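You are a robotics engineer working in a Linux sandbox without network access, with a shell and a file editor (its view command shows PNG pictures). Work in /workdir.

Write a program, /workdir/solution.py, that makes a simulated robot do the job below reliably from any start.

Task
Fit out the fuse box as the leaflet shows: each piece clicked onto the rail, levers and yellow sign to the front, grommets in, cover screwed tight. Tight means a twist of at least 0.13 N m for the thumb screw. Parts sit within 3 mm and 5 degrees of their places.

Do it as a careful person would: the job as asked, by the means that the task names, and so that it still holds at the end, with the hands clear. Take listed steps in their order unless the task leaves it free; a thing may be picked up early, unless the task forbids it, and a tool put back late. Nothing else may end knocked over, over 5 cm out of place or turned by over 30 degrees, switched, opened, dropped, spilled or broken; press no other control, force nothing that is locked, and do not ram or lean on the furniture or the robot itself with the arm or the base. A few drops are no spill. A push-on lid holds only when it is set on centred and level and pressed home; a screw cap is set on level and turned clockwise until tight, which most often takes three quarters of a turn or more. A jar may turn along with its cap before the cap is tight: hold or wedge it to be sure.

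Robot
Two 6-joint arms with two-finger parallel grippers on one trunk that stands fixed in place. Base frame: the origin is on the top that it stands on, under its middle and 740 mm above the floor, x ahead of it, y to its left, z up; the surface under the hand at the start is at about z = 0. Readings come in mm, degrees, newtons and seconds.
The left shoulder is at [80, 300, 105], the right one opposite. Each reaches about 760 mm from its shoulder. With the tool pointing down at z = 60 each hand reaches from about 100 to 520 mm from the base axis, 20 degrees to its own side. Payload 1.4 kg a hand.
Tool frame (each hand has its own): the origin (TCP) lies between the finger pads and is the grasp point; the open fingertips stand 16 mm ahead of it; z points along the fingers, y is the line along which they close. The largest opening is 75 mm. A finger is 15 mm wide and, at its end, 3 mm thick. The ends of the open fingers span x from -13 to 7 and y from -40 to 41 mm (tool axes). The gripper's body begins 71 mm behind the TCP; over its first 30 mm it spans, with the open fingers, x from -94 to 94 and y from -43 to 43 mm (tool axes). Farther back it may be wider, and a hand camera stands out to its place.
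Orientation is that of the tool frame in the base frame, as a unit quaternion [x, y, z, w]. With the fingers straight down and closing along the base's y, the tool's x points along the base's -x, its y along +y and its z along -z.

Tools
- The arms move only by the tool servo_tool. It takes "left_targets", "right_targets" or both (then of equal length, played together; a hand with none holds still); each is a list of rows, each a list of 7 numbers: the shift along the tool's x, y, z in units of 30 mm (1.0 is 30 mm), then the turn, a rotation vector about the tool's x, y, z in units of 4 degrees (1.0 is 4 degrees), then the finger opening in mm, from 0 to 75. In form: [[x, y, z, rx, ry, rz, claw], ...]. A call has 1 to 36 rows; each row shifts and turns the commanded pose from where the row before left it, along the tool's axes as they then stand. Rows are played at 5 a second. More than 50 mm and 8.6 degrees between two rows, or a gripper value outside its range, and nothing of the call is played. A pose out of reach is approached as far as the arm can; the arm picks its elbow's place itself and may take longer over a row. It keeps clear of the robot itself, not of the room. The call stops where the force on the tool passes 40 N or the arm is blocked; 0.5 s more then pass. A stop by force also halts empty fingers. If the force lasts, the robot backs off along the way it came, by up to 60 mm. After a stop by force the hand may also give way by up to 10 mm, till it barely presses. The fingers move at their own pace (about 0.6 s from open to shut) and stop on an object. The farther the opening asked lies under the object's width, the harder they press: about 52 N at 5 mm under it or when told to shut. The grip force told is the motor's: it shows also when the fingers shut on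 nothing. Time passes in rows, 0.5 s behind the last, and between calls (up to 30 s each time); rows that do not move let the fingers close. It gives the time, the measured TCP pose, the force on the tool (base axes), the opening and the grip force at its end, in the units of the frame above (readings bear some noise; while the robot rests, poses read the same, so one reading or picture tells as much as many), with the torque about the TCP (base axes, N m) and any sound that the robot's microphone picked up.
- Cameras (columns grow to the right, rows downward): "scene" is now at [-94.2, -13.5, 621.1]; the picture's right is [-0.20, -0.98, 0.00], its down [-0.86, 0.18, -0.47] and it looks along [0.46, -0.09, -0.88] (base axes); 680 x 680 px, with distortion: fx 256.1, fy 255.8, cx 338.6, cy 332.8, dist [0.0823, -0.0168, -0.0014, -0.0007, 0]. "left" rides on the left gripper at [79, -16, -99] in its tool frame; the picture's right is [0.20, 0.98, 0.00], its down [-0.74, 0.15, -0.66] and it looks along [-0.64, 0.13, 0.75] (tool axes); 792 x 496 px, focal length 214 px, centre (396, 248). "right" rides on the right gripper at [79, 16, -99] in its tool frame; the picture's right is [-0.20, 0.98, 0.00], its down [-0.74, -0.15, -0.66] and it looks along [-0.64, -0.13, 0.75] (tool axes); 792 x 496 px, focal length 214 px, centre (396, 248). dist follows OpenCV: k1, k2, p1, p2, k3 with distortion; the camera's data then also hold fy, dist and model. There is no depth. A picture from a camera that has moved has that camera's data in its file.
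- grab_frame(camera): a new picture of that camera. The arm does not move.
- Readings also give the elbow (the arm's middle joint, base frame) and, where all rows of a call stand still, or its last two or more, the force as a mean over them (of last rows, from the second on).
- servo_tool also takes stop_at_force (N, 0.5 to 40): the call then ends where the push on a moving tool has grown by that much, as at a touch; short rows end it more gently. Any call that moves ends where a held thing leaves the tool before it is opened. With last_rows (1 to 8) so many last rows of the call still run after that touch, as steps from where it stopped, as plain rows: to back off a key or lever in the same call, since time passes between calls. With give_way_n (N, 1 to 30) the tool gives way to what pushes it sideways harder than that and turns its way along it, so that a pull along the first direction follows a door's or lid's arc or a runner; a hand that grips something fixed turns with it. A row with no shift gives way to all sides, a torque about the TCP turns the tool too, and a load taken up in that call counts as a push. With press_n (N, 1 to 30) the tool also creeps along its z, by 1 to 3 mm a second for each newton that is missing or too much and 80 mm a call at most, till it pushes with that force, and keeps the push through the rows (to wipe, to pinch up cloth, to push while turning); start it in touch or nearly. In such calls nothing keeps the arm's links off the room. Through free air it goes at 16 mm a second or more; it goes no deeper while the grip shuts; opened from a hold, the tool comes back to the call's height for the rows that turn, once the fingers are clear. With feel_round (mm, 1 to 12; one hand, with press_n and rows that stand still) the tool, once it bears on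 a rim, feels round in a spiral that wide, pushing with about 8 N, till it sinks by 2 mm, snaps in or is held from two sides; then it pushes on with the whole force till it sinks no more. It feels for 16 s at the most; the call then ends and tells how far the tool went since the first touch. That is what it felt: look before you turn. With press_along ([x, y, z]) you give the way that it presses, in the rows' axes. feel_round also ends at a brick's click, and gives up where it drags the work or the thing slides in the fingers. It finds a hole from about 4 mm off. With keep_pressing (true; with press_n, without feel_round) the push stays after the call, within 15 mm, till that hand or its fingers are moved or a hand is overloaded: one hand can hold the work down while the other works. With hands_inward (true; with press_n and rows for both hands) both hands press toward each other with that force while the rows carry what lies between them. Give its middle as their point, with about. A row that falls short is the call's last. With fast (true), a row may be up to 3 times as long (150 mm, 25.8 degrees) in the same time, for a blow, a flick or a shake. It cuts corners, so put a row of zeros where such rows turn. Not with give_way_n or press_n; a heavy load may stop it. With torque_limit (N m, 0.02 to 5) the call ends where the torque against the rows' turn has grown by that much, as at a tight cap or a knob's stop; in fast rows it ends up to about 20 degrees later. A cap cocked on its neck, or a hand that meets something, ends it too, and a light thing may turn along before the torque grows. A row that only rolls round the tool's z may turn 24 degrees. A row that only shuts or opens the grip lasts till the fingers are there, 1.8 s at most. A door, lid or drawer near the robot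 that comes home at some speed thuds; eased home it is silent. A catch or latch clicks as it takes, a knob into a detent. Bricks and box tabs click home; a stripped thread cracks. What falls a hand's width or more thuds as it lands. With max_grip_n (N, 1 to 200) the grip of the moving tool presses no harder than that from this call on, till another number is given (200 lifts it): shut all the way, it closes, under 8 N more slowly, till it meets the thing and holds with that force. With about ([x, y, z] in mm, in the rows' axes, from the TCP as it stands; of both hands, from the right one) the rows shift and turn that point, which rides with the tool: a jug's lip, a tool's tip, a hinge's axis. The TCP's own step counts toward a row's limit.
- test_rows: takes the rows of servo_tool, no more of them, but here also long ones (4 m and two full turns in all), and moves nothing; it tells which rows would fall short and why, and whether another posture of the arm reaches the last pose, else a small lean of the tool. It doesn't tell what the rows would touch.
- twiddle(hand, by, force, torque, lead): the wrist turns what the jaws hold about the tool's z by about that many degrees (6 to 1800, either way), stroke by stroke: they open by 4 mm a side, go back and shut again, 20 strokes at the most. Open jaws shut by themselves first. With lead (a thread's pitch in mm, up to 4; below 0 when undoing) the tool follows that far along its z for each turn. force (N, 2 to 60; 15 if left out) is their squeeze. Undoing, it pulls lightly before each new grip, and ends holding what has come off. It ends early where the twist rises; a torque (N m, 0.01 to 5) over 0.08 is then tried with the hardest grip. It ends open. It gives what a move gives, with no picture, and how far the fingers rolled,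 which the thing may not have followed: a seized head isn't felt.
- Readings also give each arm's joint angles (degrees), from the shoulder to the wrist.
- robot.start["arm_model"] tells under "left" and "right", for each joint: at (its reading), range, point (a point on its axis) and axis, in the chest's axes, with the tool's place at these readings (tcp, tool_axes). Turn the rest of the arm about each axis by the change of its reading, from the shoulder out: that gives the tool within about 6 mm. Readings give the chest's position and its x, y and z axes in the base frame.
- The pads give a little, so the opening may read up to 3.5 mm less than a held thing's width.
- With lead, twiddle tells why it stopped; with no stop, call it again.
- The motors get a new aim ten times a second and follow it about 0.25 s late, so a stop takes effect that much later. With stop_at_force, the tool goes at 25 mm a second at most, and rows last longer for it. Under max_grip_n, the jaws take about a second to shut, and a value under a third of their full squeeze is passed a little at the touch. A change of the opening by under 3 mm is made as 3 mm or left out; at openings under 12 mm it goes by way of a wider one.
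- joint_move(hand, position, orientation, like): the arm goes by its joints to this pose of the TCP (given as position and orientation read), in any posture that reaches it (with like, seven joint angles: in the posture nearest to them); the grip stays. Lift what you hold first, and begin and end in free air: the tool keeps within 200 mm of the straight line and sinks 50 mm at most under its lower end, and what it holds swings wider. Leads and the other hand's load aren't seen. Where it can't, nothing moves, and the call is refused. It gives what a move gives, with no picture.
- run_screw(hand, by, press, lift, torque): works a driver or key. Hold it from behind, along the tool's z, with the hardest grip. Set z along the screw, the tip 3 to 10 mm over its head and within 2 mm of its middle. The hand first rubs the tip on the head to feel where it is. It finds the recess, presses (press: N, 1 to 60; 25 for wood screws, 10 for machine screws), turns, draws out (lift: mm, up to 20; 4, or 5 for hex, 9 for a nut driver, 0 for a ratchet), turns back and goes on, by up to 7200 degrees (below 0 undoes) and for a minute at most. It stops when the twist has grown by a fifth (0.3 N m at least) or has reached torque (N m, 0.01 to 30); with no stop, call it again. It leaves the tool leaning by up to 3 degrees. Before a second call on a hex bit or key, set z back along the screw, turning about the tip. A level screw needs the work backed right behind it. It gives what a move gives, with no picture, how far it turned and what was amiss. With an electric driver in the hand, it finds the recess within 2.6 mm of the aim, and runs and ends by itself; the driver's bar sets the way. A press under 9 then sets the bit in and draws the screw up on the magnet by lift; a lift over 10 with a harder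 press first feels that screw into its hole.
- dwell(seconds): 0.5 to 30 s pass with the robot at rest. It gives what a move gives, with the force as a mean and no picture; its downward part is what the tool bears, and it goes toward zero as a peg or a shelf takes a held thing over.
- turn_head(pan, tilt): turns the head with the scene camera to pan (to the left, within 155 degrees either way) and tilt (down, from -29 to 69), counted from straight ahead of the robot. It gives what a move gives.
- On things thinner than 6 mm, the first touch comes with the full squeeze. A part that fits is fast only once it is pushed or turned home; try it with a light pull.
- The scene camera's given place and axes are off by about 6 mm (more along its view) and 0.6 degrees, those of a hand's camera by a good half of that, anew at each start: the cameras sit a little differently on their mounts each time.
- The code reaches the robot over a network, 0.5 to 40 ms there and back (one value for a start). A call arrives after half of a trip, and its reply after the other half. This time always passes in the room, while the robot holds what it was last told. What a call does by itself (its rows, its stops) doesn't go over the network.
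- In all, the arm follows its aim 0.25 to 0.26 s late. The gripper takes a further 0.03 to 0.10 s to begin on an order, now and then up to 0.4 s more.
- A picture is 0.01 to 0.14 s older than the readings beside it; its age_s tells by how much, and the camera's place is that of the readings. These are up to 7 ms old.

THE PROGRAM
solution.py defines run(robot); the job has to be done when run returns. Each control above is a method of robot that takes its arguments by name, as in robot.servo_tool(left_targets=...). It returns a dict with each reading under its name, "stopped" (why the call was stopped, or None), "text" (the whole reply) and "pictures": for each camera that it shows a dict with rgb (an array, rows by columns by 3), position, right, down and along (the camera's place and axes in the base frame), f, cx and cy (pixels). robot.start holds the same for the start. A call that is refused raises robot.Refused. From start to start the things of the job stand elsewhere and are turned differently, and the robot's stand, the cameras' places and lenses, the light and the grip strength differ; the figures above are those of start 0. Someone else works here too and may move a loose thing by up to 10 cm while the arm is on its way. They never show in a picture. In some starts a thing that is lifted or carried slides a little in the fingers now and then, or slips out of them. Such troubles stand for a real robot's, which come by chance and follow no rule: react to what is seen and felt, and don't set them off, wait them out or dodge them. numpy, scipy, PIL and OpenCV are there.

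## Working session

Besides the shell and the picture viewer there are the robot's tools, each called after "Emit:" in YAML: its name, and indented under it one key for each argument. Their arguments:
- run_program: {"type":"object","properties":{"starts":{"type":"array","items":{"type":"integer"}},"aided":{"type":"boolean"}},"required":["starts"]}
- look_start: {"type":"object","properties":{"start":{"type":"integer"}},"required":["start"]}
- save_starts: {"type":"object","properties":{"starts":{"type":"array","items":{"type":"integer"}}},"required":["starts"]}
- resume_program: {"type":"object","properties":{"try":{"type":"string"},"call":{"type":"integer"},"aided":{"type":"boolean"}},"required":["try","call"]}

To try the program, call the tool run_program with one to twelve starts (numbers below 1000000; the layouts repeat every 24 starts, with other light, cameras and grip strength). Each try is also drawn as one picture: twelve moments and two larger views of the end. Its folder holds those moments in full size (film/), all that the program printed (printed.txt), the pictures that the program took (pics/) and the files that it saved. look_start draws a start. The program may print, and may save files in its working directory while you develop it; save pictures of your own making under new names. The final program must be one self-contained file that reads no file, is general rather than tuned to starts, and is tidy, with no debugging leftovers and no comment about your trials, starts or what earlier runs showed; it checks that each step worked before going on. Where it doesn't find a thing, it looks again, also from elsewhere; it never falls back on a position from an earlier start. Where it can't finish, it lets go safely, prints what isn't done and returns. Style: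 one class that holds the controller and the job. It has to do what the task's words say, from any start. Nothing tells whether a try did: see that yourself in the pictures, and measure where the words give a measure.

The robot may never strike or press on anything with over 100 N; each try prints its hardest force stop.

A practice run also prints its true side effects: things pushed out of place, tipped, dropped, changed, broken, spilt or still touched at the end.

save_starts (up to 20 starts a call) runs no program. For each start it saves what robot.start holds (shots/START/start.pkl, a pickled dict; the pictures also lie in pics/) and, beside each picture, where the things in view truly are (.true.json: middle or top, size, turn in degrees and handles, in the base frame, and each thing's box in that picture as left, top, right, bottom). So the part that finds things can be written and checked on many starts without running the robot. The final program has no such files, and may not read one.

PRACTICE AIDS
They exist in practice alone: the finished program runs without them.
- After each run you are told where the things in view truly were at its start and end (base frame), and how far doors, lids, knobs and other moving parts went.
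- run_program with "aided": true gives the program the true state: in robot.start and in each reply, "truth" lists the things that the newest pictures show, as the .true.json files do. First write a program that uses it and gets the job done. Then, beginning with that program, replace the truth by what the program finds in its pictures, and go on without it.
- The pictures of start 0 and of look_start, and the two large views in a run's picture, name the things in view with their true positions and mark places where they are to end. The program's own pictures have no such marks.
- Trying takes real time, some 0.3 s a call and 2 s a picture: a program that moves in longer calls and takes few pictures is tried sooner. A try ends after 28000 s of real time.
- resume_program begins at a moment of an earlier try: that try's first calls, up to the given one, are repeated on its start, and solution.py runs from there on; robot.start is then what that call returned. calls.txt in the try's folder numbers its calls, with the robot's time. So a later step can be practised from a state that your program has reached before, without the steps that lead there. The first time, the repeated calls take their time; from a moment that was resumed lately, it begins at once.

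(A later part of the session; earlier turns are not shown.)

```bash
cd /workdir && sed -n 1,470p src/4_class.py
```

```text
# ---------------------------------------------------------------- the job

CELL, CHART_CORNER, CHART_SIZE = 2.0, np.array([-500.0, -1100.0]), (750, 1100)
MARGINS = np.array([0, 2, 4, 6, 10, 16])
TALLEST, LYING = 82, 36         # heights of the loose things
SIGHT = 430.0                   # how far a hand's camera tells things apart
BACK = np.array([40, 32, 24])   # how far a hand stands back from a grasp, as reach allows
ORDER = ('red isolator', 'yellow trip switch', 'orange cooker trip', 'purple ring trip', 'blue heater trip',
         'black shed trip', 'green lighting trip', 'green lighting trip', 'blanking piece')
FOLDED = (-25, 88, 85, 0, 0)    # the joints of an arm at rest, from the shoulder on
ZENITH = np.array([300.0, 0.0, 4500.0])
ENOUGH = {SCREW: .45}           # support that it takes to accept a fit, where it is less than usual
TWIST = .2                      # N m read at the wrist, its friction included, that count as tight
STOCK = (GROMMET, GROMMET, *ORDER, COVER, SCREW, SCREW, HOLDER)


def plain_to_see(eye, points):
    distance = norm(points - eye, axis=1)
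    return (distance < SIGHT) & (eye[2] - points[:, 2] > .4 * distance)


def cells(points):
    return np.clip((points[..., :2] - CHART_CORNER) / CELL + .5, 0, np.array(CHART_SIZE) - 1).astype(int)


def symmetries(kind, pose):
    """The poses in which a thing looks the same as in this one."""
    if kind == SCREW and pose[2, 2] > .7:
        return pose @ turn(Z, np.arange(0, 360, 15))
    return pose @ np.array(MIRROR[:2 if kind in (GROMMET, 'blanking piece') else 1])


class FuseBoxFitter:
    """Drives the arms, keeps track of the things on the bench and does the job.

    A step that does not work out raises RuntimeError; the job then frees the hand,
    looks again and tries anew.
    """

    def __init__(self, robot):
        self.robot, self.reading = robot, robot.start
        self.random = np.random.default_rng(0)
        self.arms = {}
        for hand in SIDE:
            mount = inv(self.read_pose(hand)) @ camera_pose(robot.start['pictures'][hand])
            self.arms[hand] = Record(aim=None, opening=75, zero=np.zeros(6), stand=np.eye(4), flange=np.eye(4),
                                     given_mount=mount, mount=mount, errors=np.zeros(17), sightings=[])
        self.hand = 'left'
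        self.things, self.count, self.box = [], 0, None
        self.held = self.grip = self.span = None
        self.bench, self.walls, self.surveying = None, [], True
        self.heights = self.bulky = None

    # ------------------------------------------------------------ readings and moves

    @property
    def arm(self):
        return self.arms[self.hand]

    @property
    def width(self):
        return self.reading[self.hand + '_width']

    def read_pose(self, hand):
        pose = shift(*self.reading[hand + '_position'])
        pose[:3, :3] = Rotation.from_quat(self.reading[hand + '_orientation']).as_matrix()
        return pose

    def motors_at(self, read_pose):
        return inverse(self.hand, read_pose)[0]

    def motors(self):
        return self.motors_at(self.read_pose(self.hand))

    def links(self, q):
        return [self.arm.stand @ frame for frame in links(self.hand, q)]

    def forward(self, q):
        return self.arm.stand @ forward(self.hand, q) @ self.arm.flange

    def inverse(self, pose):
        return inverse(self.hand, inv(self.arm.stand) @ pose @ inv(self.arm.flange))

    def true_joints(self, motors):
        return motors + self.arm.zero + sag(self.hand, motors)

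    def joints(self):
        return self.true_joints(self.motors())

    def tool(self):
        return self.forward(self.joints())

    def aimed(self):
        """The joint angles last commanded."""
        return self.true_joints(self.motors() if self.arm.aim is None else self.arm.aim)

    def take_aim(self):
        """Makes the commanded pose known by a joint move to where the arm is. For free air."""
        pose = self.read_pose(self.hand)
        self.reading = self.robot.joint_move(hand=self.hand, position=pose[:3, 3].tolist(),
                                             orientation=Rotation.from_matrix(pose[:3, :3]).as_quat().tolist())
        self.arm.aim, self.arm.exact = self.motors_at(pose), True

    def play(self, path, **options):
        """One servo call through these joint angles, one row each. Tells why it stopped, if it did."""
        arm, path = self.arm, np.asarray(path)
        motors = np.clip(path - arm.zero - sag(self.hand, path - arm.zero), LOWEST + .5, HIGHEST - .5)
        poses = forward(self.hand, np.vstack([arm.aim, motors]))
        steps = to_vector(inv(poses[:-1]) @ poses[1:]) / (30, 30, 30, 4, 4, 4)
        rows = [[*step, arm.opening] for step in steps.tolist()]
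        self.reading = self.robot.servo_tool(**{self.hand + '_targets': rows}, **options)
        arm.aim = motors[-1]
        if self.reading['stopped']:
            arm.aim, arm.exact = self.motors(), False
        thing = self.held
        if thing and (abs(self.width - self.span) > 4 or 'left the tool' in (self.reading['stopped'] or '')):
            thing.pose, self.held = self.tool() @ self.grip, None
            raise RuntimeError('the %s slipped out' % thing.kind)
        return self.reading['stopped']

    def glide(self, corners, pace=1.0):
        if self.follow(corners, pace):
            raise RuntimeError('a move ended early: ' + self.reading['stopped'])

    def follow(self, corners, pace=1.0, **options):
        """Follows straight lines in joint space from the present aim, gently at ends and bends. Tells why it stopped."""
        corners = np.array([self.aimed(), *corners])
        legs = [leg(a, b) for a, b in zip(corners, corners[1:])]
        path = np.vstack(legs)
        poses = self.forward(path)
        way, angle = apart(poses[:-1], poses[1:])
        rows = np.maximum(way / 42, angle / 8) / pace + 1e-9
        bends = norm(np.diff(unit(np.diff(corners, axis=0)), axis=0), axis=1) ** 2 / 2
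        rows[np.cumsum([len(part) for part in legs])[:-1] - 1] += pace * bends
        time = np.r_[0, np.cumsum(rows)]
        calls = int(time[-1] // 30) + 1
        for start in np.arange(calls) * time[-1] / calls:
            length = time[-1] / calls
            count = int(np.ceil(length + min(3.0, 2 * np.sqrt(length))))
            speed = np.minimum(1, np.minimum(np.arange(count) + .7, count - np.arange(count) - .5) / 2.6)
            moments = start + length * np.cumsum(speed) / speed.sum()
            stopped = self.play(np.stack([np.interp(moments, time, angles) for angles in path.T], 1), **options)
            if stopped:
                return stopped

    def line(self, start, goal):
        """Joint angles along the straight way between two tool poses."""
        share = np.linspace(0, 1, int(max(apart(start, goal)) / 4) + 2)[1:, None]
        path, room = self.inverse(start @ from_vector(share * to_vector(inv(start) @ goal)))
        if room.min() < 0:
            raise RuntimeError('a pose is out of reach')
        return path

    def move(self, goal, pace=.4):
        self.glide(self.line(self.forward(self.aimed()), goal), pace)

    def creep(self, goal):
        """A short move from where the tool really is, with an allowance for each joint's friction."""
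        q, aim = self.joints(), self.aimed()
        step = self.inverse(goal)[0] - q
        way = np.sign(step)
        new = np.where(abs(step) > .1, q + step + way * np.clip(way * (aim - q), .05, .8), aim)
        if self.play(np.linspace(aim, new, int(apart(self.tool(), goal)[0] / 5) + 2)[1:]):
            raise RuntimeError('a move ended early: ' + self.reading['stopped'])

    def settle(self, goal, tolerance=1.0, point=(0, 0, 0), tries=5):
        """Creeps until a point that rides with the tool is at its goal."""
        for _ in range(tries):
            tool = self.tool()
            miss, level = carry(goal, point) - carry(tool, point), apart(tool, goal)[1] < .7
            if level and norm(miss) < tolerance:
                return
            if norm(miss) > 14:
                raise RuntimeError('the hand is held up')
            self.creep(shift(*miss) @ tool if level else goal)

    def pushing(self, tool, point, force):
        """The joint angles to aim at for the soft arm to push with a force at a point, with the tool in this pose."""
        q = self.inverse(tool)[0]
        return q + joint_torques(self.links(q), point, force) * (1 / STIFFNESS + SAG)

    def set_fingers(self, opening):
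        self.arm.opening = opening
        self.play([self.aimed()] * 3)

    def relax(self):
        """Aims at where the hand is, so that it no longer pushes."""
        self.glide([self.joints()], .5)

    # ------------------------------------------------------------ keeping clear

    def add(self, kind, pose, shape=None):
        thing = Record(kind=kind, pose=pose, shape=shape or model(kind).shape, seated=False, facing=0.0, edges=0)
        self.things.append(thing)
        self.count += 1
        return thing

    def others(self, *skip):
        return [thing for thing in self.things if not any(thing is other for other in skip)]

    def robot_parts(self):
        """The mast, the arms' feet and the idle arm."""
        parts = [np.vstack([disc(0, 0, 40, (0, 700)), disc(-170, 0, 40, (0, 700))]), disc(0, 0, 55, (0, 100))]
        for hand, (x, y, _) in BASE.items():
            parts += [disc(x, y, 50, (0, 135)), grid((x - 38, x + 38), (y - 102, y + 102), (0, 12))]
            if hand != self.hand:
                places = [frame[:3, 3] for frame in links(hand, inverse(hand, self.read_pose(hand))[0])]
                parts += [np.vstack([disc(x, y, 70, (0, z + 60)) for x, y, z in pair])
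                          for pair in zip(places[1:], places[2:])]
        return parts

    def chart(self, *skip, floor=-100):
        """Draws the heights of all that stands on the bench, widened by each of the margins."""
        parts = self.robot_parts() + self.walls + [carry(thing.pose, part) for thing in self.others(self.held, *skip)
                                                   for part in thing.shape.parts]
        height = np.full(CHART_SIZE, -100, 'i2')
        for part in sorted(parts, key=lambda part: part[:, 2].max()):
            corners = ((part[:, :2] - CHART_CORNER) / CELL).round().astype('i4')
            cv2.fillConvexPoly(height, cv2.convexHull(corners[:, ::-1].copy()), round(part[:, 2].max()))
        if self.surveying:
            height, floor = cv2.dilate(height, np.ones((17, 17), 'u1')), TALLEST
        height = np.maximum(height, floor)
        self.heights = np.stack([cv2.dilate(height, cv2.getStructuringElement(
            cv2.MORPH_ELLIPSE, (2 * round(margin / CELL) + 1,) * 2)) for margin in MARGINS], -1)
        self.bulky = cv2.dilate(height, np.ones((41, 41), 'u1'))

    def gaps(self, points):
        """Distances from points to what is charted, up to the widest margin."""
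        cell = cells(points)
        above = points[..., 2:].astype('f4') - self.heights[cell[..., 0], cell[..., 1]]
        return np.minimum(np.maximum(above, np.r_[-99, MARGINS[:-1]].astype('f4')).min(-1), MARGINS[-1])

    def clearance(self, path, opening, load=None):
        """The least room round the arm, its hand and a load, at each of these joint angles."""
        skin = gripper(self.hand, opening).skin
        give = np.where(skin[:, 2] > -14, 2.5, 0)
        if load is not None:
            skin, give = np.vstack([skin, load]), np.r_[give, np.zeros(len(load))]
        rooms = []
        for part in np.array_split(path, len(path) // 400 + 1):
            frames = self.links(part)
            points = carry(frames[-1] @ self.arm.flange, skin)
            elbow, bend, wrist = (frames[k][:, :3, 3] for k in (2, 3, 4))
            limbs = np.concatenate([np.linspace(elbow, bend, 6, axis=1), wrist[:, None]], 1)
            cell = cells(limbs)
            palm = carry(frames[5], np.array([[0, 0, -86.0]]))
            local = carry(inv(frames[1]), np.concatenate([palm, points[:, ::5]], 1))
            upper_arm = norm(local - np.clip(local, 0, (0, 0, 264)), axis=2)
            upper_arm = np.minimum(upper_arm[:, 0] - 136, upper_arm.min(1) - 45)
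            rooms.append(np.min([(self.gaps(points) + give).min(1), (points[..., 2] + 2 * give).min(1),
                                 upper_arm, carry(inv(frames[0]), wrist[:, None])[:, 0, X] - 70,
                                 (limbs[..., 2] - 45 - np.maximum(self.bulky[cell[..., 0], cell[..., 1]], 0)).min(1)], 0))
        return np.concatenate(rooms)

    def room(self, path):
        """Clearance with the hand as it is."""
        load = carry(self.grip, model(self.held.kind).skin) if self.held else None
        return self.clearance(np.atleast_2d(path), round(max(self.width, self.arm.opening)), load)

    def column(self, pose, height):
        """Joint angles that lift the tool from a pose, leaning it outward only where it has to."""
        outward = unit((pose[:3, 3] - BASE[self.hand]) * (1, 1, 0))
        leans, pulls = grid(np.arange(0, 45, 1.5), (0, 8, 16, 30)).T
        path = [self.inverse(pose)[0]]
        for rise in np.linspace(0, height, int(height / 10) + 2)[1:]:
            motion = from_vector(np.c_[-pulls[:, None] * outward + (0, 0, rise),
                                       leans[:, None] * np.cross(outward, (0, 0, 1))])
            q, room = self.inverse(about(pose[:3, 3], motion) @ pose)
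            path.append(q[np.argmin(leans + pulls / 3 + 30 * np.maximum(3 - room, 0))])
        return np.array(path[1:])

    def route(self, start, goal):
        """Corners of a free way in joint space: the shortest one through a cloud of free postures."""
        need = min(12, *self.room([start, goal])) - .6
        share, size = self.random.uniform((-.3, 0), (1.3, 1), (600, 2)).T[..., None]
        cloud = start + np.clip(share, 0, 1) * (goal - start) + size * self.random.normal(
            (0, -20, 0, -5, 0, 0), (22, 20, 28, 25, 25, 35), (len(size), 6))
        cloud = np.clip(cloud, LOWEST + 4, HIGHEST - 4)
        for nod in (0, 2):
            cloud = cloud[self.room(cloud + (0, nod, 0, 0, 0, 0)) >= MARGINS[-1]] if len(cloud) else cloud
        nodes = np.vstack([start, goal, cloud[:160]])
        lengths = norm(nodes[:, None] - nodes, axis=2) + 10
        free = set()
        for _ in range(500):
            onward, chain = dijkstra(lengths, indices=1, return_predecessors=True)[1], [0]
            if onward[0] < 0:
                break
            while chain[-1] != 1:
                chain.append(onward[chain[-1]])
            for a, b in set(zip(chain, chain[1:])) - free:
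                if all(self.room(leg(nodes[a], nodes[b])[::every]).min() >= need for every in (7, 1)):
                    free.add((a, b))
                else:
                    lengths[a, b] = lengths[b, a] = 0
            if free.issuperset(zip(chain, chain[1:])):
                return nodes[chain[1:]]
        raise RuntimeError('no free way for the arm')

    def way_up(self, pose, room=11):
        """The part of the column over a pose that it takes to get into the clear."""
        path = np.vstack([self.inverse(pose)[0], self.column(pose, 130)])
        rooms = self.room(path)
        return path[:np.argmax(rooms >= min(room, rooms.max())) + 1]

    def travel(self, goal, pace=1.0):
        """Takes the hand to a pose by a free way, coming down on it where the room is tight."""
        self.chart(floor=LYING)
        if not self.arm.exact:
            self.glide(self.way_up(self.tool()), .5)
            self.take_aim()
        up, down = self.way_up(self.forward(self.aimed())), self.way_up(goal)[::-1]
        corners = [*up, *self.route(up[-1], down[0])]
        if len(down) > 2:
            self.glide(corners, pace)
            self.glide(down, .4)
        else:
            self.glide([*corners, *down], pace)
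        if apart(self.tool(), goal)[0] > 14:
            self.arm.exact = False
            raise RuntimeError('the hand did not arrive')

    # ------------------------------------------------------------ looking

    def look(self):
        """A view from the working hand."""
        arm = self.arm
        picture = self.robot.grab_frame(camera=self.hand)['pictures'][self.hand]
        motors = self.motors_at(camera_pose(picture) @ inv(arm.given_mount))
        tool = self.forward(self.true_joints(motors))
        view = make_view(picture, tool @ arm.mount)
        view.motors, view.tool = motors, tool
        view.own = [(gripper(self.hand, round(self.width)), tool)] + self.robot_bodies(self.hand)
        if self.held:
            self.held.pose = tool @ self.grip
        return view

    def robot_bodies(self, looking=None):
        """The robot's own shapes with their poses, without the hand that looks."""
        fixed, *limbs, hand_shape = robot_shapes()
        bodies = [(shape, np.eye(4)) for shape in fixed]
        for hand, arm in self.arms.items():
            frames = [arm.stand @ frame for frame in links(hand, inverse(hand, self.read_pose(hand))[0] + arm.zero)]
            bodies += list(zip(limbs, frames)) + [(hand_shape, frames[-1])] * (hand != looking)
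        return bodies

    def look_round(self):
        """Views from the head, to both sides and ahead."""
        views = []
        for pan in (-55, 0, 55):
            self.reading = self.robot.turn_head(pan=pan, tilt=55)
            picture = self.robot.grab_frame(camera='scene')['pictures']['scene']
            views.append(make_view(picture, camera_pose(picture)))
            views[-1].own = self.robot_bodies()
        return views

    def find_bench(self, views):
        """Finds the bench as a rectangle of one colour round the mast, and the walls beside it."""
        xs, ys = (np.arange(low, low + CELL * size, 8) for low, size in zip(CHART_CORNER, CHART_SIZE))
        points = grid(xs, ys, (0,))
        colours = np.full((len(views), len(points), 3), np.nan)
        for view, row in zip(views, colours):
            seen = in_sight(view, points, view.own, 5)
            row[seen] = colours_at(view, points[seen])
            row -= np.nanmedian(row[norm(points - (60, 0, 0), axis=1) < 170], 0)
        light, tint = colours.mean(2), np.ptp(colours, axis=2)
        plain = ((light > -.7) & (light < .45) & (tint < .09)).any(0)
        votes = np.where(plain, 1, np.where(np.isnan(light).all(0), -.02, -.5))
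        self.bench = max((rectangle(points, votes, angle) for angle in range(90)), key=lambda found: found.votes)
        for k in range(4):
            side, reach = self.bench.pose @ turn(Z, 90 * k), self.bench.reach
            fars, along = np.arange(60, reach[k] + 21, 5), np.linspace(-reach[k - 1], reach[(k + 1) % 4], 60)
            steps = [self.step_across(views, carry(side, grid((far - 12, far + 12), along, (0,)))) for far in fars]
            if max(steps) > .17:
                reach[k] = fars[np.argmax(steps)]
            out, sideways, _ = carry(inv(side), points).T
            beyond = tint[:, (out > reach[k] + 30) & (out < reach[k] + 160) & (sideways > along[0]) & (sideways < along[-1])]
            if (beyond < .25).sum() > max(40, 3 * (beyond > .25).sum()):
                self.walls.append(carry(side, grid(reach[k] + (10, 400), along[[0, -1]] + (-300, 300), (0, 999))))

    @staticmethod
    def step_across(views, points):
        """The usual difference in colour between the first and the second half of some points."""
        steps = [np.zeros(10)]
        for view in views:
            seen = in_sight(view, points, view.own).reshape(2, -1).all(0)
            inner, outer = (colours_at(view, row[seen]) for row in points.reshape(2, -1, 3))
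            steps.append(norm(outer - inner, axis=1))
        return np.minimum(np.concatenate(steps), .3).mean()

    def on_bench(self, points, inset=0.0):
        local = carry(inv(self.bench.pose), points)[..., :2]
        return (np.concatenate([local, -local], -1) < self.bench.reach - inset).all(-1)

    def bench_points(self, step, height=0.0):
        xs, ys = (np.arange(step / 2 - self.bench.reach[k + 2], self.bench.reach[k], step) for k in (X, Y))
        return carry(self.bench.pose, grid(xs, ys, (height,)))

    def find_large(self, views, kind, places, yaws):
        """Searches the head's views for the box or the leaflet, round each of some places."""
        shape, fits = model(kind).shape, []
        for place in places:
            around = place + grid(*[np.arange(-160, 161, 40)] * 2, (40,))
            view = max(views, key=lambda view: in_sight(view, around, view.own).sum()
                       - norm(project(view, place) - view.centre) / 100)
            others = self.around(view)
            x, y, *_, yaw = to_vector(search(view, shape, np.eye(4), [place[:2]], yaws, 120, others).pose)
            found = search(view, shape, np.eye(4), (x, y) + grid(BOTH, BOTH) * 60, yaw + np.array([-3, 0, 3]), 70, others)
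            fits.append(track(view, shape, found.pose, others, (10, 10, 4, .6, .6, 3)))
        return max(fits, key=lambda result: result.count * result.support)

    def find_box(self, views):
        """Finds the box where its brown plate and brass rail show, and the leaflet behind it."""
        points, warm = self.bench_points(10, 20), 0
        for view in views:
            seen, tint = in_sight(view, points, view.own), np.full(len(points), np.nan)
            tint[seen] = colours_at(view, points[seen]) @ (1, 0, -1)
            warm = warm | (tint > np.nanmedian(np.r_[tint, 0]) + .3)
        points, places = points[(warm > 0) & self.on_bench(points, 60)], []
        while len(points) and len(places) < 3:
            near = norm(points[:, None] - points, axis=2) < 110
            near = near[near.sum(1).argmax()]
            places.append(points[near].mean(0) * (1, 1, 0))
            points = points[~near]
        box = self.find_large(views, BOX, places, np.arange(0, 180, 6)) if places else None
        if box is None or box.support < .35:
            raise RuntimeError('the box is not to be seen')
        pose = levelled(BOX, box.pose)
        self.things = []
        self.box = self.add(BOX, pose @ MIRROR[int(pose[:3, Y] @ pose[:3, 3] < 0)])
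        leaflet = self.find_large(views, LEAFLET, carry(self.box.pose, grid((-150, 50), (250,), (0,))),
                                  to_vector(self.box.pose)[5] + np.arange(-16, 17, 4))
        if leaflet.support < .3:
            raise RuntimeError('the leaflet is not to be seen')
        self.add(LEAFLET, levelled(LEAFLET, leaflet.pose))

    def around(self, view, *skip):
        return view.own + [(thing.shape, thing.pose) for thing in self.others(*skip) if thing.kind != UNKNOWN]

    def find_fingers(self):
        """Finds how the hand's camera really sits, from where it sees the fingers."""
        arm, views = self.arm, []
        for opening in (30, 75):
            self.set_fingers(opening)
            view = self.look()
            view.pose = shift(z=1000) @ arm.given_mount
            views.append((view, solid(finger_parts(self.hand, self.width), 2),
                          solid(palm_parts(self.hand, self.width), 50)))
        home, steps = shift(z=1000), np.arange(-10, 10.1, 1.25)
        offsets, merit = grid(steps, steps, steps), 0
        for view, fingers, palm in views:
            edges = outline(view, fingers, home, [(palm, home)], 2)
            pixels = project(view, carry(home, edges.points) + offsets[:, None])
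            across = sum(sample(slope.mean(2), pixels) * normal for slope, normal in zip(slopes(view, 1.5), edges.normals.T))
            merit = merit + np.clip(across * np.sign(edges.contrast.sum(1)), 0, .5).sum(1)
        start = home @ shift(*offsets[merit.argmax()])
        fits = [fit(view, fingers, home, [(palm, start)], (8, 8, 8, .2, .2, .2), start=start, reaches=(3, 2, 2))
                for view, fingers, palm in views]
        offset = np.linalg.solve(sum(found.information for found in fits),
                                 sum(found.information @ to_vector(inv(home) @ found.pose) for found in fits))
        arm.mount = inv(from_vector(offset)) @ arm.given_mount

    def calibrate(self):
        """Fits the joints' zeros, the arm's stand and its flange to all sightings of the box."""
        arm = self.arm
        motors, seen, pivots, weights = (np.array(column) for column in zip(*arm.sightings))
        sagging = motors + sag(self.hand, motors)
        spread = np.r_[[3, 1.2, 1.2, 2, 2, 2], [15, 15, 1.5, .6, 1.2], [1, 1, 1, .3, .4, .3]]

        def unpack(errors):
            return errors[:6], about(BASE[self.hand], from_vector([*errors[6:11], 0])), from_vector(errors[11:])
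```

```bash
cd /workdir && sed -n 470,920p src/4_class.py
```

```text
            return errors[:6], about(BASE[self.hand], from_vector([*errors[6:11], 0])), from_vector(errors[11:])

        def misses(step):
            zero, stand, flange = unpack(arm.errors + step)
            camera = stand @ forward(self.hand, sagging + zero) @ flange @ arm.mount
            miss = to_vector(inv(camera @ seen) @ self.box.pose @ pivots)
            return np.r_[(weights @ miss[..., None]).ravel(), (arm.errors + step) / spread]

        arm.errors = arm.errors + least_squares(misses, np.zeros(len(spread)), loss='soft_l1', f_scale=1.5,
                                                x_scale=spread, max_nfev=25).x
        arm.zero, arm.stand, arm.flange = unpack(arm.errors)

    def sight_box(self, view, spread=(1.5, 1.5, 1.5, .4, .4, .4)):
        """Where the box is in a view. A good sighting is kept for calibration."""
        found = track(view, self.box.shape, self.box.pose, self.around(view, self.box), spread, self.box.pose)
        if found.support > .4 and found.count > 80:
            data = found.information - np.diag(np.array(spread) ** -2.0) + 1e-6 * np.eye(6)
            doubt = 4 * inv(data) + np.diag([.35, .35, .35, .1, .1, .1]) ** 2
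            self.arm.sightings.append((view.motors, inv(view.pose) @ found.pose @ found.pivot, found.pivot,
                                       np.linalg.cholesky(inv(doubt)).T))
        return found

    def vantages(self, points, distance, count=6000):
        """Joint angles from which the hand's camera might see points; with how well it sees each."""
        middle = points.mean(0) - BASE[self.hand]
        q = self.random.uniform((-55, -45, 35, 0, -55, -110), (55, 70, 150, 84, 55, 110), (count, 6))
        q[:, 0] = np.clip(q[:, 0] + np.degrees(np.arctan2(middle[1], middle[0])), LOWEST[0] + 5, HIGHEST[0] - 5)
        cameras = self.forward(q) @ self.arm.mount
        local = carry(inv(cameras), points)
        u, v = np.moveaxis(local[..., :2] / np.maximum(local[..., 2:], 1), -1, 0)
        free = (abs(u) < 1.4) & (v > -.95) & (v < np.interp(abs(u), (0, .6, 1.2), (-.22, -.2, .5)))
        steep = unit(cameras[:, None, :3, 3] - points)[..., 2]
        merit = free * np.clip(steep / .7, 0, 1) * np.minimum(distance / np.maximum(norm(local, axis=2), 1), 1)
        self.chart()
        best = np.argsort(-merit.sum(1))[:1200]
        best = best[self.room(q[best]) >= MARGINS[-1]]
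        best = best[self.room(q[best] + (0, 3, 0, 0, 0, 0)) >= MARGINS[-1]]
        return q[best], merit[best]

    def prepare(self, hand):
        """Puts a hand to work; the first time, calibrates it on the box."""
        self.hand = hand
        if self.arm.sightings:
            return
        corners = carry(self.box.pose, grid((-150, 0, 150), (-75, 75), (RIM,)))
        q, merit = self.vantages(corners, 300, 20000)
        q = q[merit.sum(1) >= min(.8 * merit.sum(1).max(), np.sort(merit.sum(1))[::-1][:150].min())]
        chosen = [q[0]]
        for _ in range(8):
            chosen.append(q[np.argmax(np.min([norm((q - other) * (1, 1, 1, 1.5, 1.5, .5), axis=1) for other in chosen], 0))])
        while chosen:
            goal = chosen.pop(np.argmin([abs(other - self.joints()).max() for other in chosen]))
            self.travel(self.forward(goal))
            if self.arm.mount is self.arm.given_mount:
                self.find_fingers()
            before = len(self.arm.sightings)
            self.sight_box(self.look(), (12, 12, 8, 3, 3, 3) if before < 3 else (5, 5, 4, 1.5, 1.5, 1.5))
            if len(self.arm.sightings) > before:
                self.calibrate()
        if len(self.arm.sightings) < 3:
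            raise RuntimeError('the hand camera does not find the box')

    def refresh(self, view, thing, spread=ON_BENCH):
        """Measures a thing on the bench anew. Tells whether it is still there."""
        found = track(view, thing.shape, levelled(thing.kind, thing.pose), self.around(view, thing), spread)
        if found.support < ENOUGH.get(thing.kind, .62) - .15:
            return False
        thing.pose = found.pose
        self.check_facing(view, thing)
        return True

    def sight_leaflet(self, view):
        """Measures the leaflet anew if a view shows more of it than any before."""
        leaflet, = self.loose(LEAFLET)
        found = track(view, leaflet.shape, leaflet.pose, self.around(view, leaflet), (15, 15, 2, .6, .6, 2))
        if found.support > .5 and found.count > max(leaflet.edges, 25):
            leaflet.pose, leaflet.edges = levelled(LEAFLET, found.pose), found.count

    def check_facing(self, view, thing):
        """Weighs which way round a lever or the cover's sign is."""
        if thing.kind == COVER or (thing.kind in CAPS and thing.kind != 'blanking piece'):
            other = thing.pose @ MIRROR[1]
            thing.facing += difference(view, thing.shape, thing.pose, other, self.around(view, thing))
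            if thing.facing < 0:
                thing.pose, thing.facing = other, -thing.facing

    def measure_grip(self, view):
        """Finds how the held thing sits in the fingers."""
        thing = self.held
        pivoted = view.tool @ about((-1, 0, 7), turn(Y, (0, -12, 12, -24, 24))) @ self.grip
        fits = [track(view, thing.shape, pose, self.around(view, thing), IN_HAND, view.tool @ turn(X, 90)) for pose in pivoted]
        found = max(fits, key=lambda result: result.count ** .25 * result.support * (1.3 if result is fits[0] else 1))
        if found.support > .4:
            thing.pose, self.grip = found.pose, inv(view.tool) @ found.pose
        return found

    # ------------------------------------------------------------ finding the things

    def loose(self, *kinds):
        return [thing for thing in self.others(self.held) if thing.kind in (kinds or STOCK) and not thing.seated]

    def missing(self):
        """The kinds of which not all are accounted for."""
        known = [thing.kind for thing in self.things]
        return {kind for kind in STOCK if known.count(kind) < STOCK.count(kind)}

    def stray_points(self, view, margin):
        """Where on the bench a view shows edges that belong to nothing known."""
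        points = on_level(view, strays(view, self.around(view), margin), 10)
        return points[self.on_bench(points, 25 + .045 * norm(points, axis=1, keepdims=True))]

    def surplus(self, thing):
        return [other.kind for other in self.things].count(thing.kind) > STOCK.count(thing.kind)

    def identify(self, view, points):
        """Tries the shapes of the job on what shows these stray edges. Returns the kind and pose that fit best."""
        others, known = self.around(view), [thing.kind for thing in self.things]
        guesses = [(kind, model(kind).shape, *lie) for kind in (WIDE[0], ORDER[3], GROMMET, SCREW)
                   + (COVER,) * (COVER not in known) for lie in model(kind).lies]
        if HOLDER not in known:
            guesses += [(HOLDER, loaded_holder(screws), np.eye(4), 360 if screws == 1 else 180) for screws in range(3)]
        trials, sight = [], unit(points - view.pose[:3, 3])
        for kind, shape, rest, turns in guesses:
            yaws = np.arange(0, turns, min(15, 800 / shape.radius))
            found = search(view, shape, rest, [points.mean(0)[:2]], yaws, max(25, .9 * shape.radius), others)
            if found.support < .4:
                continue
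            if kind in CAPS:
                kind = cap_kind(view, kind, found.pose, others)
                if kind is None:
                    continue
                shape = model(kind).shape
                found = max((fit(view, shape, found.pose @ way, others, ON_BENCH) for way in MIRROR),
                            key=lambda result: result.count * result.support)
            found.kind, found.alike = kind, likeness(view, shape, found.pose, others)
            found.share = (cast([(shape, found.pose)], view.pose[:3, 3], sight, 4).body == 0).mean()
            trials.append(found)
        self.trials = trials
        good = [trial for trial in trials if trial.count > 25 and trial.share > .3 and trial.support > ENOUGH.get(trial.kind, .62)
                and trial.alike > (.3 if trial.kind in (SCREW, HOLDER) else .45) and self.on_bench(trial.pose[:3, 3])]
        return max(good, key=lambda trial: trial.count * trial.support ** 2, default=None)

    def well_seen(self, view, kind, pose, *skip):
        skin = carry(pose, model(kind).skin)
        skin = skin[skin[:, 2] > .6 * skin[:, 2].max()]
        return plain_to_see(view.pose[:3, 3], skin).all() and in_sight(view, skin, self.around(view, *skip)).mean() > .85

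    def find_standing_screws(self, view):
        shape = model(SCREW).shape
        for pose in (holder.pose @ stand for holder in self.loose(HOLDER) for stand in STANDS):
            taken = any(apart(screw.pose, pose)[0] < 8 for screw in self.loose(SCREW))
            if not taken and self.well_seen(view, SCREW, pose):
                found = track(view, shape, pose, self.around(view), (2, 2, 1, .6, .6, .1))
                self.trials = [Record(kind='stand', support=found.support, count=found.count, alike=likeness(view, shape, found.pose, self.around(view)), share=0)]; self.trace('stand', None)
                if found.support > .45 and found.count > 15:
                    self.add(SCREW, found.pose)

    def scan(self, view, place=None, *skip):
        """Checks the known things in a view, or near a place in it, and adds new ones.

        Returns the points that it can make nothing of.
        """
        def near(points, radius):
            return place is None or norm((points - place)[..., :2], axis=-1) < radius

        for thing in self.loose():
            if (near(thing.pose[:3, 3], 130 + thing.shape.radius) and not any(thing is other for other in skip)
                    and self.well_seen(view, thing.kind, thing.pose, thing)
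                    and (self.surplus(thing) and place is None or not self.refresh(view, thing))):
                self.things = self.others(thing)
        puzzles = np.zeros((0, 3))
        for _ in range(16):
            if place is None:
                self.find_standing_screws(view)
            points = self.stray_points(view, 5)
            points = points[plain_to_see(view.pose[:3, 3], points) & ~within(points, puzzles, 3) & near(points, 100)]
            points = points[densest(points, 35)]
            if len(points) < (12 if place is None else 40):
                break
            found = self.identify(view, points)
            if found:
                self.check_facing(view, self.add(found.kind, found.pose))
            else:
                puzzles = np.vstack([puzzles, points])
        return np.vstack([puzzles] + [carry(thing.pose, thing.shape.middle) for thing in self.loose() if self.surplus(thing)])

    def disturbed(self, view, place, thing):
        """Tells whether, besides a thing, something has turned up near a place."""
        count = self.count
        self.scan(view, place, thing)
        return self.count > count

    def survey(self, points, weights, wanted=STOCK):
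        """Looks at points of the bench until they have been seen well, or the wanted kinds of things are all found.

        What stays a puzzle from several sides is charted as an unknown obstacle.
        """
        self.things = [thing for thing in self.things
                       if thing.kind != UNKNOWN or not within(thing.shape.middle[None], points[weights > 0], 40)[0]]
        self.surveying, eyes, failures = True, [], np.zeros(len(points))
        while len(eyes) < 24 and self.missing() & set(wanted):
            bodies = [(thing.shape, thing.pose) for thing in self.things] + [(shape, np.eye(4)) for shape in robot_shapes()[0]]
            weights[(cast(bodies, ZENITH, unit(points - ZENITH), 12).body >= 0) & (weights < 2.5)] = 0
            goal = self.best_vantage(points, weights, eyes)
            if goal is None:
                break
            eyes.append((self.forward(goal) @ self.arm.mount)[:3, 3])
            try:
                self.travel(self.forward(goal))
            except RuntimeError:
                continue
            view = self.look()
            self.sight_leaflet(view)
            puzzling = within(points, self.scan(view), 24)
            seen = plain_to_see(eyes[-1], points) & in_sight(view, points, self.around(view, *self.loose()), 5)
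            failures = np.where(seen, (failures + 1) * puzzling, failures)
            weights[:] = np.where(puzzling, (7 - 2 * failures) * (failures < 3), weights * np.where(seen, 0, .97))
        self.things = self.others(*self.loose(UNKNOWN) * (not self.missing()))
        for point in points[failures >= 3] if self.missing() else ():
            self.add(UNKNOWN, np.eye(4), solid([(disc(*point[:2], 16, (0, LYING), 8), DARK)], 99))
        self.surveying = False

    def best_vantage(self, points, weights, eyes):
        """Joint angles for a view, from a new side, of the place with most weight. Gives up what can't be seen."""
        while True:
            open_points = np.nonzero(weights)[0]
            focus = open_points[densest(points[open_points], 190, weights[open_points])]
            if weights[focus].sum() < 2.5:
                return None
            targets = points[self.random.choice(focus, 50, p=weights[focus] / weights[focus].sum())]
            q, merit = self.vantages(targets, 230)
            order, values = np.argsort(-merit.sum(1))[:80], []
            for k in order:
                eye = (self.forward(q[k]) @ self.arm.mount)[:3, 3]
                bodies = [(thing.shape, thing.pose) for thing in self.loose(BOX, LEAFLET)]
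                bodies += zip(robot_shapes()[1:3], self.links(q[k]))
                free = (cast(bodies, eye, unit(targets - eye), 6).body < 0) & plain_to_see(eye, targets)
                values.append(merit[k] @ free * min([1] + [norm(eye - other) / 100 for other in eyes]))
            if values and max(values) > 5:
                return q[order[np.argmax(values)]]
            weights[focus] = 0

    def park(self):
        """Folds the arm, turned as far to its own side as there is room."""
        self.chart()
        postures = np.array([(swing * SIDE[self.hand], *FOLDED) for swing in range(60, -61, -20)])
        self.travel(self.forward(postures[np.argmax(self.room(postures))]))

    def take_stock(self):
        """Finds the bench, the box and the loose things, and calibrates the arm that is to fit them."""
        views = self.look_round()
        for self.hand in SIDE:
            self.take_aim()
            self.glide([np.r_[self.aimed()[0], FOLDED]])
        views += self.look_round()
        self.find_bench(views)
        self.find_box(views)
        points = self.bench_points(30, 10)
        weights = np.ones(len(points))
        for view in views:
            weights[in_sight(view, points, self.around(view), 15)] = 0
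        for view in views:
            weights[within(points, self.stray_points(view, 15), 25)] = 2
        far, near = sorted(SIDE, key=lambda hand: -norm(BASE[hand] - self.box.pose[:3, 3]))
        self.hand = far
        self.park()
        self.prepare(near)
        self.survey(points, weights * (norm(points - BASE[self.hand], axis=1) < 800))

    # ------------------------------------------------------------ planning

    def grasp_costs(self, poses, grasps, play=20):
        """For a thing in each of these poses, the cost of each grasp; infinite where it won't do."""
        tools = poses[:, None] @ np.array([grasp.pose for grasp in grasps])
        (q, slack), (back, back_slack) = (self.inverse(tools @ shift(z=-way)) for way in (0, BACK[-1]))
        slack = np.minimum(slack, back_slack + 1)
        good = (slack > 3.5) & (tools[..., 2, 2] < -.3)
        room = np.full(good.shape, float(MARGINS[-1]))
        openings = np.array([round(grasp.width) + play for grasp in grasps])
        for opening, share in itertools.product(set(openings), (0, .8, 1.6)):
            some = good & (openings == opening)
            room[some] = np.minimum(room[some], self.clearance((q + share * (back - q))[some], opening) + 2 * (share > 0))
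            good &= room > 3.9
        cost = 10 / np.maximum(slack, 1) + 8 / np.maximum(room - 2, 1) + [grasp.cost for grasp in grasps]
        return np.where(good, cost, np.inf)

    def free_places(self, thing, count):
        """Resting poses for a thing on free spots of the bench."""
        shape = model(thing.kind)
        rests = np.array([rest for rest in shape.rests if thing.kind != SCREW or rest[2, 2] < .7])
        angle, radius = self.random.uniform((-2.2, 170), (2.2, 440), (8 * count, 2)).T
        x, y, _ = BASE[self.hand]
        poses = (shift(x + radius * np.cos(angle), y + radius * np.sin(angle))
                 @ turn(Z, self.random.uniform(0, 360, len(angle))) @ rests[np.arange(len(angle)) % len(rests)])
        points = carry(poses, shape.skin)
        return poses[self.on_bench(points, 60).all(1) & (self.gaps(points).min(1) >= 10)][:count]

    def plan(self, thing, seat):
        """The next grasp on the cheapest way to a thing's seat, and where it takes the thing."""
        grasps = model(thing.kind).grasps
        starts, ends = symmetries(thing.kind, levelled(thing.kind, thing.pose)), symmetries(thing.kind, seat)
        self.chart(thing, *[other for other in self.things if other.seated and thing.kind in CAPS])
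        last = self.grasp_costs(ends, grasps, 12) + [0 if grasp.seats else np.inf for grasp in grasps]
        self.chart(thing)
        wide, tight = self.grasp_costs(starts, grasps), self.grasp_costs(starts, grasps, 9) + 5
        first = np.minimum(wide, tight)
        to_go, targets = last.min(0), ends[last.argmin(0)]
        onward = np.zeros(len(grasps), bool)
        if (first.min(0) + to_go).min() > 12:
            places = self.free_places(thing, 600)
            costs = self.grasp_costs(places, grasps)
            way = norm(places[:, :2, 3] - thing.pose[:2, 3], axis=1) / 250
            for _ in range(3):
                via = costs + (8 + way + (costs + to_go).min(1))[:, None]
                better = via.min(0) < to_go
                to_go[better], targets[better] = via.min(0)[better], places[via.argmin(0)[better]]
                onward |= better
        start, k = np.unravel_index((first + to_go).argmin(), first.shape)
        return Record(cost=first[start, k] + to_go[k], hand=self.hand, grasp=grasps[k], start=starts[start],
                      target=targets[k], final=not onward[k],
                      opening=round(grasps[k].width) + (20 if wide[start, k] < tight[start, k] else 9))

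    def plan_drag(self, thing):
        """A free stretch of bench that leads a thing to where it can be grasped, and a tool pose with the tip on its top."""
        self.chart(thing)
        pose = levelled(thing.kind, thing.pose)
        skin, middle = carry(pose, model(thing.kind).skin), carry(pose, thing.shape.middle)
        ways = np.vstack([carry(turn(Z, np.arange(0, 360, 15)), (length, 0, 0)) for length in (35, 60, 90, 130)])
        gaps = self.gaps(skin + np.linspace(0, ways, 10)[:, :, None]).min(2)
        ways = ways[(gaps[1:] >= np.minimum(gaps[0], 6)).all(0) & self.on_bench(middle + ways, 80)]
        reach = norm(middle + ways - BASE[self.hand], axis=1)
        costs = self.grasp_costs(shift(*ways.T) @ pose, model(thing.kind).grasps).min(1, initial=30)
        outward = middle - BASE[self.hand]
        heading, lean, roll = grid((-40, -20, 0, 20, 40), np.arange(0, 63, 4), np.arange(0, 360, 15)).T
        top = skin[skin[:, 2] > skin[:, 2].max() - 1.5].mean(0)
        tools = (shift(*top) @ turn(Z, np.degrees(np.arctan2(outward[Y], outward[X])) + heading)
                 @ turn(Y, 180 - lean) @ turn(Z, roll) @ shift(*-TIP))
        astride = (abs(tools[:, :3, Y] @ pose[:3, Z]) < .2) & (abs(tools[:, Z, Y]) < .12)
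        tools = tools[astride | (thing.kind != SCREW)]
        for way in ways[np.argsort(costs + abs(reach - 380) / 25 + norm(ways, axis=1) / 30)][:12]:
            q, slack = self.inverse(shift(*(np.linspace(0, way, 4) + (0, 0, 1)).T)[:, None] @ tools)
            good = slack.min(0) > 3
            room = self.clearance(q[:, good].reshape(-1, 6), 9).reshape(4, -1).min(0)
            merit = np.minimum(slack.min(0)[good], 12) + room - 10 * abs(tools[good, Z, Y]) - 5 * tools[good, Z, Z]
            if (room > 3.9).any():
                return way, tools[good][np.argmax(np.where(room > 3.9, merit, -99))]
        raise RuntimeError('the %s is out of reach' % thing.kind)

    # ------------------------------------------------------------ handling

    def drag(self, thing):
        """Draws a thing that can't be grasped where it lies to a better place, with the fingertips on its top."""
        way, tool = self.plan_drag(thing)
        self.arm.opening = 50
        self.travel(shift(z=25) @ tool)
        start = thing.pose
        if not self.refresh(self.look(), thing):
            raise RuntimeError('the %s is not where it was' % thing.kind)
        tool = shift(*(thing.pose - start)[:2, 3]) @ tool
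        self.set_fingers(9)
        self.move(shift(z=4) @ tool)
        self.settle(shift(z=4) @ tool, 2, TIP, tries=2)
        path = [self.pushing(pose, carry(pose, TIP), pull * unit(way) + (0, 0, -3))
                for pose, pull in zip(shift(*np.linspace(0, way, 8).T) @ tool, (0, 1, 2, 2, 2, 2, 2, 1))]
        self.glide(path[:1], .2); self.trace('on top', None)
        self.glide(path[1:], .15); self.trace('dragged', None)
        self.glide(self.column(self.tool(), 35), .3)
        self.set_fingers(50)
        view, pose = self.look(), levelled(thing.kind, thing.pose)
        middle = carry(pose, thing.shape.middle)
        found = search(view, thing.shape, pose, [(middle + way / 2)[:2]], np.arange(-45, 46, 15), 25 + norm(way) / 2,
                       self.around(view, thing))
        thing.pose = found.pose if found.support > .4 else shift(*way) @ pose
        if not self.refresh(view, thing):
            raise RuntimeError('the %s is not where it was drawn to' % thing.kind)

    def pick(self, thing, seat):
        """Goes to a thing, looks at it from close by, takes it and lifts it. Returns the plan that it follows."""
        for _ in range(6):
            step = self.plan(thing, seat)
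            if not np.isfinite(step.cost):
                self.drag(thing)
                continue
            self.arm.opening = step.opening
            stands = step.start @ step.grasp.pose @ shift(z=-BACK)
            self.travel(stands[np.argmax(self.inverse(stands)[1] > 2.4)])
            thing.pose = step.start
            view = self.look()
            if not self.refresh(view, thing):
                raise RuntimeError('the %s is not where it was' % thing.kind)
            way, angle = apart(thing.pose, step.start)
            if way < 8 and (angle < 8 or thing.kind == SCREW) and not self.disturbed(view, thing.pose[:3, 3], thing):
                break
        else:
            raise RuntimeError('no grasp for the ' + thing.kind)
        goal = thing.pose @ step.grasp.pose
        self.move(goal @ shift(z=-6))
        self.settle(goal @ shift(z=-6), 1.5, tries=2)
        self.move(goal)
        self.settle(goal, 1.0, tries=2)
        tool = self.tool()
        self.set_fingers(0)
        if not step.grasp.width - 5 < self.width < step.grasp.width + 2:
            raise RuntimeError('the grasp of the %s missed' % thing.kind)
        self.held, self.grip, self.span = thing, self.squared(inv(tool) @ thing.pose, step.grasp), self.width
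        self.glide(self.column(self.tool(), 25), .3)
        return step

    @staticmethod
    def squared(grip, grasp):
        """A grip after the fingers have centred the thing and squared it up."""
        change = to_vector(grip @ grasp.pose)
        return from_vector(change * (1, 0, 1, 0, 1, 0)) @ inv(grasp.pose)

    def let_go(self, room=20):
        """Opens the fingers and draws the hand back."""
        thing = self.held
        thing.pose, self.held = self.tool() @ self.grip, None
        self.set_fingers(min(75, round(self.width + room)))
        start = self.forward(self.aimed())
        path, slack = self.inverse(start @ shift(z=-np.arange(5, 41, 5)))
        self.glide(path[slack > 0], .35)

    def set_down(self, pose):
        """Sets the held thing on the bench in a resting pose."""
        thing = self.held
        self.travel(self.forward(self.column(pose @ inv(self.grip), LYING)[-1]), .8)
        view = self.look()
        self.measure_grip(view)
        if self.disturbed(view, pose[:3, 3], thing):
            raise RuntimeError('something has been moved')
        goal = pose @ inv(self.grip)
        self.move(shift(z=5) @ goal)
        self.settle(shift(z=5) @ goal, 2, tries=2)
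        self.move(shift(z=-9) @ self.forward(self.aimed()), .25)
        self.relax()
        self.let_go()
        if not self.refresh(self.look(), thing):
            raise RuntimeError('the %s did not stay as it was set down' % thing.kind)

    def fetch(self, thing, seat):
        """Gets a thing into the hand with a grasp that can seat it. Returns the seat's pose for that grasp."""
        for _ in range(6):
            step = self.pick(thing, self.box.pose @ seat)
            if step.final:
                return inv(self.box.pose) @ step.target
            self.set_down(step.target)
        raise RuntimeError('no way to bring the %s to its place' % thing.kind)
```

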